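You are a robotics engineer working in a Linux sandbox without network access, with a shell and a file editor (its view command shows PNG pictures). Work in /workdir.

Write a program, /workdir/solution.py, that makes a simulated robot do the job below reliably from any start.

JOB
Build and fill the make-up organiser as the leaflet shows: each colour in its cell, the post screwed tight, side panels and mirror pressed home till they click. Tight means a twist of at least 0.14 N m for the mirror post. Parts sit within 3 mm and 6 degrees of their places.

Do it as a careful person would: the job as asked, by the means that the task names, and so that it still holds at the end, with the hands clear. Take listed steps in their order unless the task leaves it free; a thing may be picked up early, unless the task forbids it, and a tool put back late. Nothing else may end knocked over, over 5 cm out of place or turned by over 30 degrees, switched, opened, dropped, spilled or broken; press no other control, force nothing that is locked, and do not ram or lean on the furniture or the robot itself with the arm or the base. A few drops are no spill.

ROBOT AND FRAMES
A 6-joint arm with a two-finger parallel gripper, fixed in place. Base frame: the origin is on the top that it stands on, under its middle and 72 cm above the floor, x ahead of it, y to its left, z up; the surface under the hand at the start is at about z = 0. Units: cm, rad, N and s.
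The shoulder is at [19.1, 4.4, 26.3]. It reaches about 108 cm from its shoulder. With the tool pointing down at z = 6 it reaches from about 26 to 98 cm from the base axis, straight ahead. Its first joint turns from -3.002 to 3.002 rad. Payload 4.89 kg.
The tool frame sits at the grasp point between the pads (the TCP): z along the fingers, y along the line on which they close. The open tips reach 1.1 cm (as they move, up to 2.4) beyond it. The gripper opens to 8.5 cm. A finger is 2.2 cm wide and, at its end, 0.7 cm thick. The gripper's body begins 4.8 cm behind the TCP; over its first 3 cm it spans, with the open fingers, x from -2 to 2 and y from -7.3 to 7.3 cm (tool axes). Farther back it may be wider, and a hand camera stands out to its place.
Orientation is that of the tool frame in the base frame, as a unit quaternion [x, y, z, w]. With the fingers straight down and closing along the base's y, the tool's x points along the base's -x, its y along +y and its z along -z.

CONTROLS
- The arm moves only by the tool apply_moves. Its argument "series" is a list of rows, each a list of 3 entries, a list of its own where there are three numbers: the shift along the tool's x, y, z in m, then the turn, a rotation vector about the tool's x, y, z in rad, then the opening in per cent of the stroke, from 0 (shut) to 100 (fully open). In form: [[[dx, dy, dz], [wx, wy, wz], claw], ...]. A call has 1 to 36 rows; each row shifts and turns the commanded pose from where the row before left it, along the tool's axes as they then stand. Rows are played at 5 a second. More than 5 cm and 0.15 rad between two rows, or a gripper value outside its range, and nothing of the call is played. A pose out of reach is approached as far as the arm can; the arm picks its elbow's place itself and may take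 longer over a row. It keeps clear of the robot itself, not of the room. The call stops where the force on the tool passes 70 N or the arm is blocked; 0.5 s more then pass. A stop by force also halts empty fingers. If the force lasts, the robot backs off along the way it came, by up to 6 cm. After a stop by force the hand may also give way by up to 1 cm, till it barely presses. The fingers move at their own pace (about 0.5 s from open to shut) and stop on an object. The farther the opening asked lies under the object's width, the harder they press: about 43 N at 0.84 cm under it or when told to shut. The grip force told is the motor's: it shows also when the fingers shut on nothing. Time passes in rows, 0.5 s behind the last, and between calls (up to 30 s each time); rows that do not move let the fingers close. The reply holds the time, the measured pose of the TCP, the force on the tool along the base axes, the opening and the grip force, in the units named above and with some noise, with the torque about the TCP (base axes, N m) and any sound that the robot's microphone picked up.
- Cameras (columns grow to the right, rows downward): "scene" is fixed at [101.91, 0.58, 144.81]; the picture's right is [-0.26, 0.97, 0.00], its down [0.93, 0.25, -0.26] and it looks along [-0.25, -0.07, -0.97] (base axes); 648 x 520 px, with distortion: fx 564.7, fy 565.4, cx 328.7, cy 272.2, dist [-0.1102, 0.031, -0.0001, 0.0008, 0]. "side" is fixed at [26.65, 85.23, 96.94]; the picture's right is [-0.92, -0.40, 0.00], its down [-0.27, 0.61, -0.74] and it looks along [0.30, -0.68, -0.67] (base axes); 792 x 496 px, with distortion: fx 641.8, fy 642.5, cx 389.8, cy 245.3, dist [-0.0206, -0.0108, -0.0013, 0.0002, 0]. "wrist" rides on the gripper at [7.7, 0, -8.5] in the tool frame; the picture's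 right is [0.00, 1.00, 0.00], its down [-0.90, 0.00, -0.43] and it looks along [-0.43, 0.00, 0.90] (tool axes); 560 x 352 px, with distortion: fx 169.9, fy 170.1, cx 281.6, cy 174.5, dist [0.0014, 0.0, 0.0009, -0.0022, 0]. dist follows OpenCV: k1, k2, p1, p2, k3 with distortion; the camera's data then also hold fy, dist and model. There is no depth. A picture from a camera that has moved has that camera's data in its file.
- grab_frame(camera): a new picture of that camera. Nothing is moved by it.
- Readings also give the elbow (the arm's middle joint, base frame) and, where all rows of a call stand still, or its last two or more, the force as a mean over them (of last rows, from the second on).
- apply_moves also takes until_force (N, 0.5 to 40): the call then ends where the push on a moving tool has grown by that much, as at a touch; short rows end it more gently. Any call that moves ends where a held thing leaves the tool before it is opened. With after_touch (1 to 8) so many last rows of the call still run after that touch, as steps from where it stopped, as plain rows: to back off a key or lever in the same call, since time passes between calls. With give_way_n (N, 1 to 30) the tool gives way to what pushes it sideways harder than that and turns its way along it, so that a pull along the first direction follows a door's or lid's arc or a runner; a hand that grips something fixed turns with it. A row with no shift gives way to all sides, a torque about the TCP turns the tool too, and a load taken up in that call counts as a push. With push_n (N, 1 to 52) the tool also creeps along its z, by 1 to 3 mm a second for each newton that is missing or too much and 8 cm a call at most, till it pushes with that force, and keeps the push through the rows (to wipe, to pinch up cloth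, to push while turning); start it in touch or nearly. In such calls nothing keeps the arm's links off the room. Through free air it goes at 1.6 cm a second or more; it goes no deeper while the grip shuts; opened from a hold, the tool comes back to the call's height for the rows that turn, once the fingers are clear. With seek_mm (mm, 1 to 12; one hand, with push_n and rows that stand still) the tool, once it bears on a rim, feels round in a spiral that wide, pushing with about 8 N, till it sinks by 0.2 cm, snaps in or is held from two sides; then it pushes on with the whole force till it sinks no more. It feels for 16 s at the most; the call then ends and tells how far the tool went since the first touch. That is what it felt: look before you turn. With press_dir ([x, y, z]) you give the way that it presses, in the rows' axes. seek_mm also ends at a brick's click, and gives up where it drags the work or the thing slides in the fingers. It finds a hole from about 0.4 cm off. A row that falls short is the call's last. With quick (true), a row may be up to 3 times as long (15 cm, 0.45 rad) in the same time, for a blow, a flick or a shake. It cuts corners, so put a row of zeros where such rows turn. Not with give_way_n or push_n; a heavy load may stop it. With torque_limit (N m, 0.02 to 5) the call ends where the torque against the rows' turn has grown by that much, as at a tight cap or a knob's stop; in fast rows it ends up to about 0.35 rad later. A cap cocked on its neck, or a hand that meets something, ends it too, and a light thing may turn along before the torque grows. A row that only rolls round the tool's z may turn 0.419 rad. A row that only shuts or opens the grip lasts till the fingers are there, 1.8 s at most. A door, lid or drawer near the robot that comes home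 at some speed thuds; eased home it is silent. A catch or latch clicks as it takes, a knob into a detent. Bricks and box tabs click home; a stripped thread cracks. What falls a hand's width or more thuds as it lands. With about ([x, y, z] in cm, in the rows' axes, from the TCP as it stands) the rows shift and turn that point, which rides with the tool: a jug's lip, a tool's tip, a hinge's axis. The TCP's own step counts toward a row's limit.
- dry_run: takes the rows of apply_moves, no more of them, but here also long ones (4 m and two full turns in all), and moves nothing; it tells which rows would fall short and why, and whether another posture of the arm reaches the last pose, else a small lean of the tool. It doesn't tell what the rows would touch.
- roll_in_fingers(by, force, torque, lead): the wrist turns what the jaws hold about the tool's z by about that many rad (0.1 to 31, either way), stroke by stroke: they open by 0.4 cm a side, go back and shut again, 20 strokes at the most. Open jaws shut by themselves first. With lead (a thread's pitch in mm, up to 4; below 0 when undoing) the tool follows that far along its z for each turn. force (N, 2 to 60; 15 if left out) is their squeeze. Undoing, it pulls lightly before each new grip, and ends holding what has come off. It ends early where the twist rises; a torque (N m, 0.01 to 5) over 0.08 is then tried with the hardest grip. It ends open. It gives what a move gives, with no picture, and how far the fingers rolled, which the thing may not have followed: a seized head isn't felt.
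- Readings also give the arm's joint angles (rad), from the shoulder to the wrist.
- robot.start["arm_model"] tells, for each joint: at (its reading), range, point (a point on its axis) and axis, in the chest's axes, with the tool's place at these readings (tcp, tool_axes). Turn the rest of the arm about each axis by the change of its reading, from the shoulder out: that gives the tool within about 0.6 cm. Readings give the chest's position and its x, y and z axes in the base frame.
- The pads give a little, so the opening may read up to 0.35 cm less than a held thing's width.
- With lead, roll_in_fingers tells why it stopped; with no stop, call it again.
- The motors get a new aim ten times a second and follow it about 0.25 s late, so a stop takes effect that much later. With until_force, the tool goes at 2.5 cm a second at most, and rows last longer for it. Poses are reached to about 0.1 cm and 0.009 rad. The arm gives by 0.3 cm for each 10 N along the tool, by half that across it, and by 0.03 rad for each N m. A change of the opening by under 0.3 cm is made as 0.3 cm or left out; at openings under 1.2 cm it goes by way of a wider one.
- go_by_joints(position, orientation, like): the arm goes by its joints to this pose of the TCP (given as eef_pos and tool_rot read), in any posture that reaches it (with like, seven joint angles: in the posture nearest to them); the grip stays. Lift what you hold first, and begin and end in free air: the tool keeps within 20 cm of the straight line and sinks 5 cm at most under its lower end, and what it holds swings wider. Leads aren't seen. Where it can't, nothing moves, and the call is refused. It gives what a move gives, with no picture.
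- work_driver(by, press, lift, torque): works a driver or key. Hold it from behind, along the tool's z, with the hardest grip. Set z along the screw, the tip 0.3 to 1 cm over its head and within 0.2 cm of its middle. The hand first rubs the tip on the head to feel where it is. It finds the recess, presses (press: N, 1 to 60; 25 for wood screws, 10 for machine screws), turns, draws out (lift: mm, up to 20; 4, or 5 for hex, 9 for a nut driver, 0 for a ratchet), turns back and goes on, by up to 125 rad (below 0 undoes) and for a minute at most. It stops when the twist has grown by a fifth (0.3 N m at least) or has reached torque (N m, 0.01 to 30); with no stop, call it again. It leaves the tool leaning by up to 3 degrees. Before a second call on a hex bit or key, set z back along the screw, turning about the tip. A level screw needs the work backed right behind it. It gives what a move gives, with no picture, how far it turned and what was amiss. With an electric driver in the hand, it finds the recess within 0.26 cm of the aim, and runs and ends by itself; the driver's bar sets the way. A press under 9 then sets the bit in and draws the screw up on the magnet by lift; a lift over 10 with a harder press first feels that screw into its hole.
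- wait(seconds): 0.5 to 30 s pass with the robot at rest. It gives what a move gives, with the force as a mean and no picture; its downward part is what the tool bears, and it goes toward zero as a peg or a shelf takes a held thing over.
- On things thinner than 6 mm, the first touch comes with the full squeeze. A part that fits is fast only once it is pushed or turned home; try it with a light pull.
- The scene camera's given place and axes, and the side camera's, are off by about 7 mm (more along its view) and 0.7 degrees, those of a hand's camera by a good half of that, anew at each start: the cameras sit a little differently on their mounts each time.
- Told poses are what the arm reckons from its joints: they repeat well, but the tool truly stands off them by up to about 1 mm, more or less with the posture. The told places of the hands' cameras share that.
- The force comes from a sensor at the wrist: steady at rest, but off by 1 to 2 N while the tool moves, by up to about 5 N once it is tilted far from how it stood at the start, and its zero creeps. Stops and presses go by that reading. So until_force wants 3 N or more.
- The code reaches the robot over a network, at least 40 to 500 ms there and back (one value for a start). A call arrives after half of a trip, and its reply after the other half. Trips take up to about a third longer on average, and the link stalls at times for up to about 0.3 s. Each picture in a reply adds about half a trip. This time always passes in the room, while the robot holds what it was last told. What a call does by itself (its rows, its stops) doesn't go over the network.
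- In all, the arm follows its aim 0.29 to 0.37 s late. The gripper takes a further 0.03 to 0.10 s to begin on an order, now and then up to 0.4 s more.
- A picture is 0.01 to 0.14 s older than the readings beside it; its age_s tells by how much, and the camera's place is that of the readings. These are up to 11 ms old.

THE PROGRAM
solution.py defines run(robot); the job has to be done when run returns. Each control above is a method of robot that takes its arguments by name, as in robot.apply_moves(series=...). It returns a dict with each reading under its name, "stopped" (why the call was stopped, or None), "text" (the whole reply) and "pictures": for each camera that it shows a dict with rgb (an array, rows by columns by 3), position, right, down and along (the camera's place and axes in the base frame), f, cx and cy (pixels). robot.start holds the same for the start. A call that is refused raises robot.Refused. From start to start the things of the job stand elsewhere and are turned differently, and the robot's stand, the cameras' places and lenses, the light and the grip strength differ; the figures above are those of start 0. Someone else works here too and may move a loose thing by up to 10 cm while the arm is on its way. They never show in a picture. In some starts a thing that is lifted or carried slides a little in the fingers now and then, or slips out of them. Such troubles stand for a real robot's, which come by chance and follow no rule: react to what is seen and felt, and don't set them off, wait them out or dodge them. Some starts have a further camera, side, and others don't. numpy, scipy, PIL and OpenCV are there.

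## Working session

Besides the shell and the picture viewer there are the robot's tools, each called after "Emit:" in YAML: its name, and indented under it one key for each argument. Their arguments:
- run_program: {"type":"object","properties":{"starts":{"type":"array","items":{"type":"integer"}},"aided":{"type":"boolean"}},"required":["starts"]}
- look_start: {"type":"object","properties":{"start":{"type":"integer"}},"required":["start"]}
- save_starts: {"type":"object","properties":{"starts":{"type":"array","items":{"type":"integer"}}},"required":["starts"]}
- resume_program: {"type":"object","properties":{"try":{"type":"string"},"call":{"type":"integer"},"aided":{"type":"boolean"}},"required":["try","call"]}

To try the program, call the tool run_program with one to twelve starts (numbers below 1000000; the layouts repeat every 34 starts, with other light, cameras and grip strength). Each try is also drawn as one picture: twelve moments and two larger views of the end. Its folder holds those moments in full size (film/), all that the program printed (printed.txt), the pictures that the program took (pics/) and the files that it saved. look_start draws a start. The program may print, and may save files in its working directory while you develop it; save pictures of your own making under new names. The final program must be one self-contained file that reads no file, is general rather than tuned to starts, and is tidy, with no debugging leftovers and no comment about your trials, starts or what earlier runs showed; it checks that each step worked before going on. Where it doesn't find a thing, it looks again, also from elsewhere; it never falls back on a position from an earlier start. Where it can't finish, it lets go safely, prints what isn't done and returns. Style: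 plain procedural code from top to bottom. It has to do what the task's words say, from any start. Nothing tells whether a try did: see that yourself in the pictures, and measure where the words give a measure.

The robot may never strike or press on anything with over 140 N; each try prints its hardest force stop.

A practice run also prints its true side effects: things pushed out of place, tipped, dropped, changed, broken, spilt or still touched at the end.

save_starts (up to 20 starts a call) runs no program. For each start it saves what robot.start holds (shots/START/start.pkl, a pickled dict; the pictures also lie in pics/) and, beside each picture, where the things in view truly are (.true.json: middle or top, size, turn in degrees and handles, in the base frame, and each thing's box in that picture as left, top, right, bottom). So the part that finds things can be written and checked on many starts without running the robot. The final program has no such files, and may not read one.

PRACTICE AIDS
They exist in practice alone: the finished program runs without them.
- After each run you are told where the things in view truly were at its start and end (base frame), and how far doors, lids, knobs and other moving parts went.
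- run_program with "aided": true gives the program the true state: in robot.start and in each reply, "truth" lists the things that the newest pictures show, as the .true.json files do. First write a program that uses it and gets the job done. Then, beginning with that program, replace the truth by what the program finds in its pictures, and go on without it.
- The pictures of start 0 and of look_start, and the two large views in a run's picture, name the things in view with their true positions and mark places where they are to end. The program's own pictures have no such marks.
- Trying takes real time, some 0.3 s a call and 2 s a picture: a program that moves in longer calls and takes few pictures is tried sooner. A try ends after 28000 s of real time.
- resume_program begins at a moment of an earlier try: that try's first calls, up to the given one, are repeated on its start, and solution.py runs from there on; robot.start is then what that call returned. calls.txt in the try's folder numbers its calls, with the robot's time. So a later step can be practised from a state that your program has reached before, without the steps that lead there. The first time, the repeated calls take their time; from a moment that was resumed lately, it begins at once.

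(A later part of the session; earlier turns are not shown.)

```bash
cd /workdir/dev; ls; wc -l src/*.py; cat log.py; cat trace.py; nproc; free -g
```

```text
build.py
cal_scene.pkl
col1.py
col2.py
col3.py
core.py
d1.py
d2.py
d3.py
d4.py
d5.py
d6.py
d7.py
d8.py
d9.py
data.py
dbg.py
e1.py
e2.py
e3.py
e4.py
e5.py
e6.py
ed1.py
ed2.py
ed3.py
ed4.py
ed5.py
ed6.py
ev.py
explore1.py
explore2.py
explore3.py
fake.py
geo1.py
geo2.py
geo3.py
geo4.py
geo5.py
geo6.py
geohead.py
kin.py
lab.py
labels
lf.py
log.pkl
log.py
look1.py
m1.py
mech1.py
mech2.py
p1.py
p2.py
p3.py
p4.py
p5.py
p6.py
p7.py
probe.txt
replay.py
shapefit.py
showlog.py
src
src_v1
sub.py
surv1.py
t1.py
t10.py
t2.py
t3.py
t4.py
t5.py
t6.py
t7.py
t8.py
t9.py
trace.py
vis.py
  186 src/10_geometry.py
   84 src/20_parts.py
  148 src/30_arm.py
  138 src/40_vision.py
  291 src/45_search.py
   98 src/50_plan.py
   96 src/55_grips.py
   81 src/60_survey.py
  106 src/70_choose.py
   99 src/75_watch.py
  268 src/80_handle.py
 1595 total
import pickle as _pickle, time as _time


class _Abort(BaseException):
    pass


class _Logged:
    MOST_SIM, MOST_REAL = 1900, 3000

    def __init__(self, robot):
        self._robot, self.start, self.Refused, self.log = robot, robot.start, robot.Refused, []
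        self.began, self.sim0 = _time.time(), robot.start['time']

    def __getattr__(self, name):
        def call(**kw):
            r = getattr(self._robot, name)(**kw)
            self.log.append((name, kw, dict(r)))
            if (r.get('time') or 0) - self.sim0 > self.MOST_SIM or _time.time() - self.began > self.MOST_REAL:
                raise _Abort('time guard')
            return r
        return call

    def save(self):
        _pickle.dump((self.start, self.log), open('log.pkl', 'wb'))
# ---- development trace
np.set_printoptions(suppress=True, linewidth=200, precision=2)
_LINES, _STATES = [], []


def _note(job, *a):
    _LINES.append('%4d %5.0f ' % (len(job.robot.log), job.reply['time']) + ' '.join(str(x) for x in a))


def _state(job, what):
    _STATES.append((len(job.robot.log), what, {t.name: t.pose for t in job.things}, dict(job.balances), {k: v.copy() for k, v in job.mounts.items()},
                    job.held and job.held.name, getattr(job, 'hold', None), [p.name for p in job.parts if p.done], getattr(job, 'layout', None)))


def _wrap(name, after, state=False):
    inner = globals()[name]

    def outer(job, *a, **k):
        before = dict(base=job.base.pose, hold=getattr(job, 'hold', None), t=_time.process_time(),
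                      pose=[getattr(x, 'pose', None) for x in a if hasattr(x, 'shapes')])
        if state:
            _state(job, (name, [x.name for x in a if hasattr(x, 'shapes')], [x for x in a if not hasattr(x, 'shapes') and not (isinstance(x, list) and x and hasattr(x[0], 'soft'))] if name == 'find' else None,
                         [v.call for x in a if isinstance(x, list) for v in x if hasattr(v, 'soft')]))
        try:
            out = inner(job, *a, **k)
        except Setback as e:
            if not hasattr(e, 'told'):
                e.told = True
                _note(job, '!!', name, e)
                job.setbacks = getattr(job, 'setbacks', 0) + 1
                if job.setbacks > _MOST_SETBACKS:
                    raise _Abort('too many setbacks')
            raise
        after(job, out, before, *a, **k)
        return out
    globals()[name] = outer


def _found(job, out, b, views, thing, *a):
    old = b['pose'][0]
    _note(job, ' find', thing.name, '%.2f' % thing.merit, '' if old is None or not out else misplacement(thing, thing.pose, old),
          '' if thing.pose is None or job.base.pose is None else place_of(inv(job.base.pose) @ thing.pose), '' if thing.pose is None or thing.pose[2, 2] > .995 else 'up %.2f' % thing.pose[2, 2], '%.0fs' % (_time.process_time() - b['t']))


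_MOST_SETBACKS = 12
_lean = lambda T: round(np.degrees(np.arccos(np.clip(-T[2, 2], -1, 1))))
_wrap('look', lambda job, out, b, *a: setattr(out, 'call', len(job.robot.log)))
_wrap('find', _found, True)
_wrap('feel', lambda job, out, b, goal, lim, *a: _note(job, ' feel', lim, 'short %.2f' % out, 'miss', (job.tool - job.aim)[:3, 3], 'F', force(job) - job.unloaded, 'snap' if job.clicked else ''))
_wrap('plan', lambda job, c, b, part: _note(job, ' plan %.2f' % c.cost, 'final' if c.final else 'STAGE', _lean(c.pose @ c.grip.pose), _lean(c.goal @ c.grip.pose), place_of(c.grip.pose, tip_length(c.grip.width) * Z), '%.0fs' % (_time.process_time() - b['t'])), True)
_wrap('take', lambda job, out, b, *a: _note(job, ' took', bool(out), job.width, job.reply['finger_force']))
_wrap('follow_base', lambda job, out, b, *a: _note(job, ' base', out, twist(inv(b['base']) @ job.base.pose)[[0, 1, 5]] * (1, 1, 10)), True)
_wrap('missing', lambda job, out, b, views, part: out and _note(job, ' MISSING', part.name))
_wrap('press_home', lambda job, out, b: _note(job, ' pressed', out, [r['contact_force'][2] for n, k, r in job.robot.log[-6:] if 'contact_force' in r]))
_wrap('screw_tight', lambda job, out, b, part: _note(job, ' screwed', place_of(inv(job.base.pose) @ job.tool @ job.hold), job.reply['stopped']))
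_wrap('advance', lambda job, out, b, part: _note(job, '==', part.name, 'done' if part.done else 'on'))
for _name in ('locate', 'insert', 'check', 'set_down', 'push_shut', 'travel', 'clear_hand', 'calibrate'):
    _wrap(_name, lambda *a, **k: 0)
_run = run


def run(robot):
    robot = _Logged(robot)
    try:
        _run(robot)
    except _Abort as e:
        print('ABORT', e)
    finally:
        open('trace.txt', 'w').write('\n'.join(_LINES) + '\n')
        _pickle.dump(_STATES, open('states.pkl', 'wb'))
        robot.save()
        print('calls', len(robot.log), 'cpu', round(_time.process_time()))
2
               total        used        free      shared  buff/cache   available
Mem:               3           0           3           0           0           3
Swap:              0           0           0
```

```bash
cd /workdir/dev; cat src/10_geometry.py src/20_parts.py src/30_arm.py
```

```text
"""Builds and fills the make-up organiser.

Lengths are in cm and angles in rad. A pose is a 4 x 4 matrix; unless said otherwise it is given in
the robot's frame. The organiser's own frame lies under the middle of its base, with x along the
base from the tray to the cup's ring and y towards the back.
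"""
from types import SimpleNamespace as Record

import cv2
import numpy as np
from numpy.linalg import inv, norm
from scipy.spatial.transform import Rotation

X, Y, Z = np.eye(3)
QUARTER = np.pi / 2


class Setback(Exception):
    """A step has gone wrong in a way that may be put right."""


# ---------------------------------------------------------------------------------------------
# Poses and solids

def frame(place=(0, 0, 0), turn=(0, 0, 0)):
    """The pose (or stack of poses) with this place and rotation vector."""
    place, turn = np.broadcast_arrays(np.array(place, float), np.array(turn, float))
    pose = np.zeros(place.shape[:-1] + (4, 4))
    pose[..., :3, :3] = Rotation.from_rotvec(turn.reshape(-1, 3)).as_matrix().reshape(turn.shape + (3,))
    pose[..., :3, 3] = place
    pose[..., 3, 3] = 1
    return pose


def spin(angles):
    """Turns about z."""
    return frame(turn=np.multiply.outer(angles, Z))


def raised(pose, height):
    return frame(np.multiply.outer(height, Z)) @ pose


def twist(pose):
    """Place and rotation vector of a pose, as six numbers."""
    return np.concatenate([pose[..., :3, 3], Rotation.from_matrix(pose[..., :3, :3]).as_rotvec()], -1)


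def apply(pose, points):
    return np.asarray(points, float) @ np.swapaxes(pose[..., :3, :3], -1, -2) + pose[..., None, :3, 3]


def place_of(pose, point=(0, 0, 0)):
    return pose[..., :3, :3] @ np.array(point, float) + pose[..., :3, 3]


def unit(vectors):
    return vectors / (norm(vectors, axis=-1, keepdims=True) + 1e-12)


def box(middle, size, paint=None, turn=(0, 0, 0), sharp=True):
    """A block of this paint. Without paint it is a hole, open towards its z, in the shapes listed before it."""
    return Record(pose=frame(middle, turn), half=np.array(size, float) / 2, round=False, paint=paint, sharp=sharp)


def rod(middle, width, length, paint=None, turn=(0, 0, 0), sharp=True):
    shape = box(middle, (width, width, length), paint, turn, sharp)
    shape.round = True
    return shape


def shape_distance(shape, points):
    """How far points lie outside one shape; negative within it."""
    local = (points - shape.pose[:3, 3]) @ shape.pose[:3, :3]
    over = np.abs(local) - shape.half
    if shape.round:
        over[..., 0] = np.hypot(local[..., 0], local[..., 1]) - shape.half[0]
        over[..., 1] = -np.inf
    if not shape.paint:
        over[..., 2] = -local[..., 2] - shape.half[2]
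    return norm(np.maximum(over, 0), axis=-1) + np.minimum(over.max(-1), 0)


def distance(shapes, points):
    """How far points lie outside the solid that the shapes make up."""
    gap = np.full(points.shape[:-1], np.inf)
    for shape in shapes:
        own = shape_distance(shape, points)
        gap = np.minimum(gap, own) if shape.paint else np.maximum(gap, -own)
    return gap


def first_hit(shapes, eye, rays):
    """The distance at which each ray from the eye meets the solid."""
    near, far = [], []
    for shape in shapes:
        start = (eye - shape.pose[:3, 3]) @ shape.pose[:3, :3]
        way = rays @ shape.pose[:3, :3] + 1e-12
        one, other = (-shape.half - start) / way, (shape.half - start) / way
        low, high = np.minimum(one, other), np.maximum(one, other)
        if shape.round:
            flat = way[:, 0] ** 2 + way[:, 1] ** 2
            middle = -(way[:, :2] @ start[:2]) / flat
            square = middle ** 2 - (start[:2] @ start[:2] - shape.half[0] ** 2) / flat
            root = np.sign(square) * np.sqrt(np.abs(square))
            low[:, :2], high[:, :2] = (middle - root)[:, None], (middle + root)[:, None]
        near.append(low.max(1))
        far.append(high.min(1))
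    trials = np.array([a if shape.paint else b for shape, a, b in zip(shapes, near, far)]) + 1e-3
    filled = np.zeros(trials.shape, bool)
    for shape, a, b in zip(shapes, near, far):
        filled[(trials > a) & (trials < b)] = bool(shape.paint)
    return np.where(filled & (trials > 0), trials, np.inf).min(0)


def spread(half, step):
    count = max(2, round(2 * half / step))
    return ((np.arange(count) + 0.5) / count * 2 - 1) * half


def circle(radius, step):
    angles = spread(np.pi, min(step / radius, 0.4))
    return np.stack([np.cos(angles), np.sin(angles), 0 * angles], 1)


def creases(shapes, step):
    """Points on the solid's outer edges, with the edges' directions."""
    points, ways = [], []
    for shape in shapes:
        half = shape.half
        if shape.round:
            out = circle(half[0], step)
            edges = [(out * half[0] + end * half[2] * Z, out, Z) for end in (-1, 1)]
        else:
            edges = [(np.outer(spread(half @ along, step), along) + half * (a * one + b * other), one, other)
                     for along, one, other in ((X, Y, Z), (Y, Z, X), (Z, X, Y)) for a in (-1, 1) for b in (-1, 1)]
        for edge, one, other in edges:
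            filled = sum(distance(shapes, apply(shape.pose, edge + 0.02 * (a * one + b * other))) < 0
                         for a in (-1, 1) for b in (-1, 1))
            outer = (filled == 1) & shape.sharp
            points.append(apply(shape.pose, edge)[outer])
            ways.append((np.cross(one, other) + 0 * edge)[outer] @ shape.pose[:3, :3].T)
    return np.concatenate(points), np.concatenate(ways)


def outlines(shapes, eye, step):
    """Points on the lines along which the eye grazes the solid's rods, with the lines' directions."""
    points, ways = [np.zeros((0, 3))], [np.zeros((0, 3))]
    for shape in shapes:
        x, y, _ = (eye - shape.pose[:3, 3]) @ shape.pose[:3, :3]
        if shape.round and shape.paint and shape.sharp and np.hypot(x, y) > 1.2 * shape.half[0]:
            for side in (-1, 1):
                angle = np.arctan2(y, x) + side * np.arccos(shape.half[0] / np.hypot(x, y))
                out = np.array([np.cos(angle), np.sin(angle), 0])
                line = np.outer(spread(shape.half[2], step), Z) + out * shape.half[0]
                inner, outer = (distance(shapes, apply(shape.pose, line + k * out)) for k in (-0.02, 0.02))
                line = apply(shape.pose, line + 0.005 * out)[(inner < 0) & (outer > 0)]
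                points.append(line)
                ways.append(0 * line + shape.pose[:3, 2])
    return np.concatenate(points), np.concatenate(ways)


def skin(shapes, step):
    """Points on the solid's faces, with their outward normals and their paints."""
    points, normals, paints = [], [], []
    for shape in shapes:
        half = shape.half
        faces = []
        for out, one, other in ((Z, X, Y),) if shape.round else ((Z, X, Y), (X, Y, Z), (Y, Z, X)):
            face = np.array([a * one + b * other
                             for a in spread(half @ one, step) for b in spread(half @ other, step)])
            faces += [(face + end * half * out, 0 * face + end * out) for end in (-1, 1)]
        if shape.round:
            out = circle(half[0], step)
            faces += [(out * half[0] + z * Z, out) for z in spread(half[2], step)]
            faces += [(out * (half[0] - 0.15) + end * half[2] * Z, 0 * out + end * Z) for end in (-1, 1)]
        for face, out in faces:
            face, out = apply(shape.pose, face), out @ shape.pose[:3, :3].T * (1 if shape.paint else -1)
            bare = (distance(shapes, face - 0.01 * out) < 0) & (distance(shapes, face + 0.01 * out) > 0)
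            points.append(face[bare])
            normals.append(out[bare])
    points, normals = np.concatenate(points), np.concatenate(normals)
    paints = np.empty(len(points), object)
    for shape in shapes:
        paints[shape_distance(shape, points - 0.01 * normals) < 0] = shape.paint
    return points, normals, paints


# ---------------------------------------------------------------------------------------------
# The kit. A part's frame lies under the middle of its foot, with z up and x along its length.

FLOOR = 1.4                                  # top of the base plate
TRAY = np.array([-8.1, -1.9, FLOOR])         # middle of the tray's floor
TRAY_RIM = 3.6
STAND = np.array([3.4, -2.6, FLOOR])         # middle of the floor between the side panels
PANEL_FOOT = 0.6                             # bottom of the side panels' slots
ROOF = PANEL_FOOT + 4.8                      # the side panels' shoulders
RING = np.array([11.5, -2.6, FLOOR])
STUD = np.array([-8.1, 4.6, FLOOR])
BOARD = 0.86                                 # thickness of the boards that the kit is laid out on
ROWS = (('red', 'pink', 'orange'), ('blue', 'teal', 'yellow'))      # back row, front row
ACROSS = QUARTER * X                         # turns a rod to lie along y


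def holder(seat, size, slot):
    """A slotted block on a board, in which a flat part stands ready."""
    middle, turn = np.split(twist(raised(seat, 0.55)), 2)
    return [box(middle, (*size, 1.1), 'board', turn), box(middle, (*np.add(slot, 0.2), 1.1), None, turn, False)]


BASE_SHAPES = [
    box((0, 0, 0.7), (29.6, 13.4, 1.4), 'wood'),
    box(TRAY + 1.1 * Z, (12.4, 8.6, 2.2), 'wood'), box(TRAY + 1.1 * Z, (11, 7.2, 2.2)),
    box(TRAY + 1.1 * Z, (11.7, 0.5, 2.2)),
    *[box(TRAY + (x, 0, 1.1), (0.5, 7.9, 2.2)) for x in (-1.9, 1.9)],
    *[box(STAND + (x, 0, -0.4), (0.7, 5.9, 0.8)) for x in (-3.2, 3.2)],
    box(STAND + (0, 3.06, 0.575), (5.1, 0.5, 1.15), 'wood'),
    rod(RING + 0.3 * Z, 5.8, 0.6, 'wood'), rod(RING + 0.3 * Z, 5.1, 0.6),
    rod(STUD + 0.575 * Z, 0.6, 1.15, 'brass'),
    box((7, 4.15, 1.85), (13.2, 3.5, 0.9), 'purple', sharp=False)]
LONG_SEAT, SHORT_SEATS = frame((0, 10.5, BOARD)), frame([(8.5, 3, BOARD), (-8.5, 3, BOARD)], QUARTER * Z)
SIDE_SEATS = frame([(-9.04, 0, BOARD), (-4.03, 0, BOARD)], QUARTER * Z)
POST_SEAT, MIRROR_SEAT = frame([(-8.55, 10, BOARD), (5, 9.95, BOARD)])
LEFT_BOARD_SHAPES = [
    box((0, 0, BOARD / 2), (23.9, 27.9, BOARD), 'board'),
    *holder(LONG_SEAT, (13.1, 1.83), (11.7, 0.5)),
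    *holder(SHORT_SEATS[0], (9.27, 1.83), (7.9, 0.5)), *holder(SHORT_SEATS[1], (9.27, 1.83), (7.9, 0.5))]
RIGHT_BOARD_SHAPES = [
    box((0, 0, BOARD / 2), (23.9, 27.9, BOARD), 'board'),
    *holder(SIDE_SEATS[0], (7.25, 2.05), (5.9, 0.7)), *holder(SIDE_SEATS[1], (7.25, 2.05), (5.9, 0.7)),
    *[box((x, -9.6, BOARD + 0.38), (0.75, 3.6, 0.76), 'board') for x in (-8.36, -3.75)]]
LEAFLET_SHAPES = [box((0, 27.4, 13.2), (48, 3, 33), 'white', -0.53 * X), box((0, 38, 9), (48, 20, 18), 'white')]
ROBOT_STAND_SHAPES = [box((0, -5.8, 5.5), (30.5, 34.4, 11), 'white'), rod((6, 0, 12), 10, 24, 'white'),
                      rod((-9.5, -17.5, 50), 7, 100, 'white')]
UNSEEN_SHAPES = [box((0, 0, 3.5), (130, 50, 7), 'wood'), *[box((x, 0, 6), (48, 50, 12), 'wood') for x in (-41, 41)]]
LONG_SHAPES = [box((0, 0, 1.5), (11.6, 0.4, 3), 'white'), *[box((x, 0, 2.225), (0.6, 0.4, 1.55)) for x in (-1.9, 1.9)]]
SHORT_SHAPES = [box((0, 0, 1.5), (7.8, 0.4, 3), 'sage'), box((0, 0, 0.775), (0.55, 0.4, 1.55), turn=np.pi * X)]
SIDE_SHAPES = [box((0, 0, 2.4), (5.8, 0.6, 4.8), 'wood'), box((0, 0, 5.3), (2.4, 0.6, 1), 'wood')]
TOP_SHAPES = [box((0, 0, 0.4), (8.8, 5.8, 0.8), 'wood'), *[box((x, 0, 0.4), (0.75, 2.55, 0.8)) for x in (-3.2, 3.2)],
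              rod((0, 0, 1.1), 4.8, 0.6, 'wood'), rod((0, 0, 1.1), 4.25, 0.6)]
DRAWER_SHAPES = [box((0, 0, 1.84), (5.52, 5.52, 3.68), 'sage'), box((0, 0, 2), (5.05, 5.05, 3.4)),
                 rod((0, -3.1, 2), 0.6, 0.8, 'brass', ACROSS), rod((0, -4.03, 2), 1.45, 1.06, 'brass', ACROSS)]
CUP_SHAPES = [rod((0, 0, 3.6), 4.8, 7.2, 'white'), rod((0, 0, 3.8), 4.1, 6.8)]
DISH_SHAPES = [rod((0, 0, 0.95), 4, 1.9, 'rose'), rod((0, 0, 1.15), 3.25, 1.5), rod((0, 0, 1.5), 0.6, 2.2, 'rose')]
POST_SHAPES = [rod((0, 0, 0.675), 2.15, 1.35, 'brass'), rod((0, 0, 4.5), 1.15, 6.4, 'brass'),
               rod((0, 0, 8.6), 2.4, 1.8, 'brass'), rod((0, 0, 10.1), 0.55, 1.2, 'brass')]
MIRROR_SHAPES = [rod((0, 0, 1), 1.6, 2, 'brass'), rod((0, 0, 6.55), 9.1, 1, 'brass', ACROSS),
                 rod((0, -0.48, 6.55), 8.27, 0.04, 'glass', ACROSS)]


def bottle_shapes(colour):
    return [rod((0, 0, 1.58), 3, 3.16, colour), rod((0, 0, 3.25), 2.3, 0.4, colour, sharp=False),
            rod((0, 0, 5.18), 1.48, 3.5, 'white')]


def new_thing(name, shapes, turns=1, rests=(np.eye(4),), heights=(0, 0), pose=None, **more):
    """Something to be seen and kept clear of; its pose is None till it is found.

    It looks the same in so many turns about its z. rests are the tilts in which it may be found,
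    heights the range in which its lowest point may lie.
    """
    coarse = 1 if max(shape.half.max() for shape in shapes) < 15 else 8
    points, normals, paints = skin(shapes, 0.6 * coarse)
    edges = creases(shapes, 0.25 * coarse)
    low, high = edges[0].min(0), edges[0].max(0)
    return Record(name=name, shapes=shapes, edges=edges, points=points, normals=normals, paints=paints,
                  middle=(low + high) / 2, half=(high - low) / 2, pose=pose, merit=0.0,
                  rests=rests, heights=heights,
                  radius=norm(edges[0] - (low + high) / 2, axis=1).max() + 0.1,
                  turns=spin(np.arange(turns) * 2 * np.pi / turns), **more)


# ---------------------------------------------------------------------------------------------
# The arm

STROKE = 8.5
MOST_ELBOW = 2.75                            # folded farther, the arm meets its own body
DOWN = frame(turn=np.pi * Y)


def read(job, reply):
    job.reply = reply
    job.tool = frame(reply['eef_pos'], Rotation.from_quat(reply['tool_rot']).as_rotvec())
    job.joints = np.array(reply['joint angles'])[job.arm.used]
    job.width = reply['grip_width']
    job.clicked = job.clicked or 'snap' in str(reply.get('heard'))


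def arm_model(start):
    model = start['arm_model']
    used = norm(model['axis'], axis=1) > 0.5
    chest = frame(start['chest position'])
    chest[:3, :3] = np.transpose(start['chest axes'])
    tool = frame(model['tcp'], Rotation.from_matrix(np.transpose(model['tool_axes'])).as_rotvec())
    limits = np.array(model['range'])[used].T
    limits[1, 2] = min(limits[1, 2], MOST_ELBOW)
    return Record(used=used, at=np.array(model['at'])[used], limits=limits,
                  points=apply(chest, model['point'])[used], tool=chest @ tool,
                  axes=unit(np.array(model['axis'])[used] @ chest[:3, :3].T))


def posture(arm, joints):
    """The tool's pose and each joint's point and axis, for a stack of joint angles."""
    link, points, axes = np.eye(4), [], []
    for k, (point, axis) in enumerate(zip(arm.points, arm.axes)):
        link = link @ frame(point, np.outer(joints[:, k] - arm.at[k], axis)) @ frame(-point)
        points.append(place_of(link, point))
        axes.append(link[:, :3, :3] @ axis)
    return link @ arm.tool, np.stack(points, 1), np.stack(axes, 1)


def solve_joints(arm, tools):
    """Joint angles, elbow up, for a stack of tool poses, and which of the poses are within reach."""
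    joints = np.tile([0, 0.5, 1.5, 2.2, QUARTER, 0], (len(tools), 1))
    wrists = place_of(tools, -24 * Z) - arm.points[0]
    joints[:, 0] = np.arctan2(wrists[:, 1], wrists[:, 0]) - 0.25
    joints[:, 5] = twist(inv(posture(arm, joints)[0]) @ tools)[:, 5]
    for _ in range(14):
        reached, points, axes = posture(arm, joints)
        miss = np.hstack([(tools - reached)[:, :3, 3] / 30, twist(tools @ inv(reached))[:, 3:]])
        slopes = np.concatenate([np.cross(axes, reached[:, None, :3, 3] - points) / 30, axes], 2)
        step = np.linalg.solve(slopes @ slopes.transpose(0, 2, 1) + 1e-4 * np.eye(6), slopes @ miss[..., None])[..., 0]
        joints += step / np.maximum(1, np.abs(step).max(1, keepdims=True) / 0.5)
        joints[:, 2] = np.maximum(joints[:, 2], 0.1)
    joints[:, 5] = (joints[:, 5] + np.pi) % (2 * np.pi) - np.pi
    inside = ((joints > arm.limits[0] + 0.03) & (joints < arm.limits[1] - 0.03)).all(1)
    return joints, inside & (norm(miss, axis=1) < 1e-3) & (np.abs(joints[:, 4] - QUARTER) < 1.25)


def tip_length(width):
    """How far the fingertips reach beyond the grasp point at this opening."""
    return np.sqrt(5.75 ** 2 - (width / 2 - 0.55) ** 2) - 3.3


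def hand_balls(width):
    """The gripper and its camera as balls (x, y, z, radius) in the tool's frame."""
    half, tip = width / 2, tip_length(width)
    finger = [(x, half + 0.35, tip - 0.35 - 0.6 * k, 0.35) for x in (-0.78, -0.26, 0.26, 0.78) for k in range(6)]
    finger += [(x, half + 0.85, tip - 1.2 - 0.8 * k, 0.57) for x in (-0.45, 0.45) for k in range(4)]
    finger += [(x, half + 0.75, tip - 4.45, 0.65) for x in (-1.35, -0.45, 0.45, 1.35)]
    for x in (-0.7, 0.7):
        finger += [(x, half + 1.5, tip - 4.3, 0.8), (x, half + 2.4, tip - 5.1, 0.85)]
        finger += list(np.linspace((x, half + 2.4, tip - 5.1, 1), (x, 5.6 + half / 7, -6.4 - half / 2, 1), 4)[1:])
        finger += list(np.linspace((x, half + 0.75, tip - 4.45, 1), (x, 1.3, -7.7, 1.3), 4)[1:])
    body = [(x, y, -8.1, 2) for x in (-1.5, 1.5) for y in (-2, 0, 2)] + [(0, 0, z, 4.2) for z in (-12, -15.5, -19)]
    return np.vstack([finger, np.array(finger) * (1, -1, 1, 1), body, (4.5, 0, -12, 2.5), (8.2, 0, -10, 3)])


def arm_balls(arm, joints):
    """The wrist, forearm and upper arm as balls in the robot's frame, for a stack of joint angles."""
    tools, points, axes = posture(arm, joints)
    upper = points[:, 2] + 14 * axes[:, 2]
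    links = ((place_of(tools, -24.2 * Z), points[:, 4], 5.8, 3), (points[:, 4], points[:, 3] + 2 * axes[:, 3], 6, 3),
             (points[:, 3], points[:, 2], 5, 8), (upper, points[:, 1], 7, 7))
    return np.concatenate([np.insert(np.linspace(one, other, count, axis=1), 3, radius, axis=2)
                           for one, other, radius, count in links], 1)


def placed(balls, tools):
    centres = apply(tools, balls[:, :3])
    return np.concatenate([centres, 0 * centres[..., :1] + balls[:, 3:]], -1)


def follow(job, poses, **options):
    """Plays the poses as rows. Returns whether they ended early, at the touch that was asked for."""
    for first in range(0, len(poses), 36):
        some = np.array(poses[first:first + 36])
        steps = twist(inv(np.concatenate([job.aim[None], some[:-1]])) @ some)
        rows = [[(step[:3] / 100).tolist(), step[3:].tolist(), 100 * job.opening / STROKE] for step in steps]
        read(job, job.robot.apply_moves(series=rows, **options))
        trouble = job.reply['stopped'] or ('out of reach' in job.reply['text'] and 'out of reach')
        job.aim = job.tool if trouble else some[-1]
        if job.held and job.width < job.grip.width / 2:
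            job.held.pose, job.held = job.tool @ job.hold, None
            raise Setback('it slipped out of the fingers')
        if trouble and 'as much as was asked' in trouble:
            return True
        if trouble:
            raise Setback(trouble)
    return False


def line(start, goal, step):
    """Poses along the straight way to the goal, at most step apart."""
    move = twist(inv(start) @ goal)
    count = int(max(norm(move[:3]) / step, norm(move[3:]) / 0.14)) + 1
    moves = np.outer(np.arange(1, count + 1) / count, move)
    return start @ frame(moves[:, :3], moves[:, 3:])


def move(job, goal, step=3.0):
    """Goes straight to the goal, and makes up for an aim that has drifted."""
    follow(job, [*line(job.aim, goal, step), goal])
    miss = twist(inv(goal) @ job.tool)
    if norm(miss[:3]) > 0.15 or norm(miss[3:]) > 0.015:
        job.aim = job.tool
        follow(job, line(job.aim, goal, step))


def force(job):
    return np.array(job.reply['contact_force'])


def feel(job, goal, limit, step=0.3):
    """Goes straight towards the goal till it meets this force, and stays in touch. Returns how far short it is."""
    way, job.unloaded = unit((goal - job.aim)[:3, 3]), force(job)
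    if follow(job, [job.aim, *line(job.aim, goal, step)], until_force=limit):
        job.aim = frame(((job.tool - goal)[:3, 3] @ way) * way) @ goal
        for _ in range(5):
            if (job.unloaded - force(job)) @ way > 0.4 * limit or (goal - job.aim)[:3, 3] @ way < 0.05:
                break
            follow(job, [frame(0.15 * way) @ job.aim] * 2)
    return (goal - job.tool)[:3, 3] @ way


def set_fingers(job, opening):
    job.opening = float(np.clip(opening, 0, STROKE))
    follow(job, [job.aim])
```

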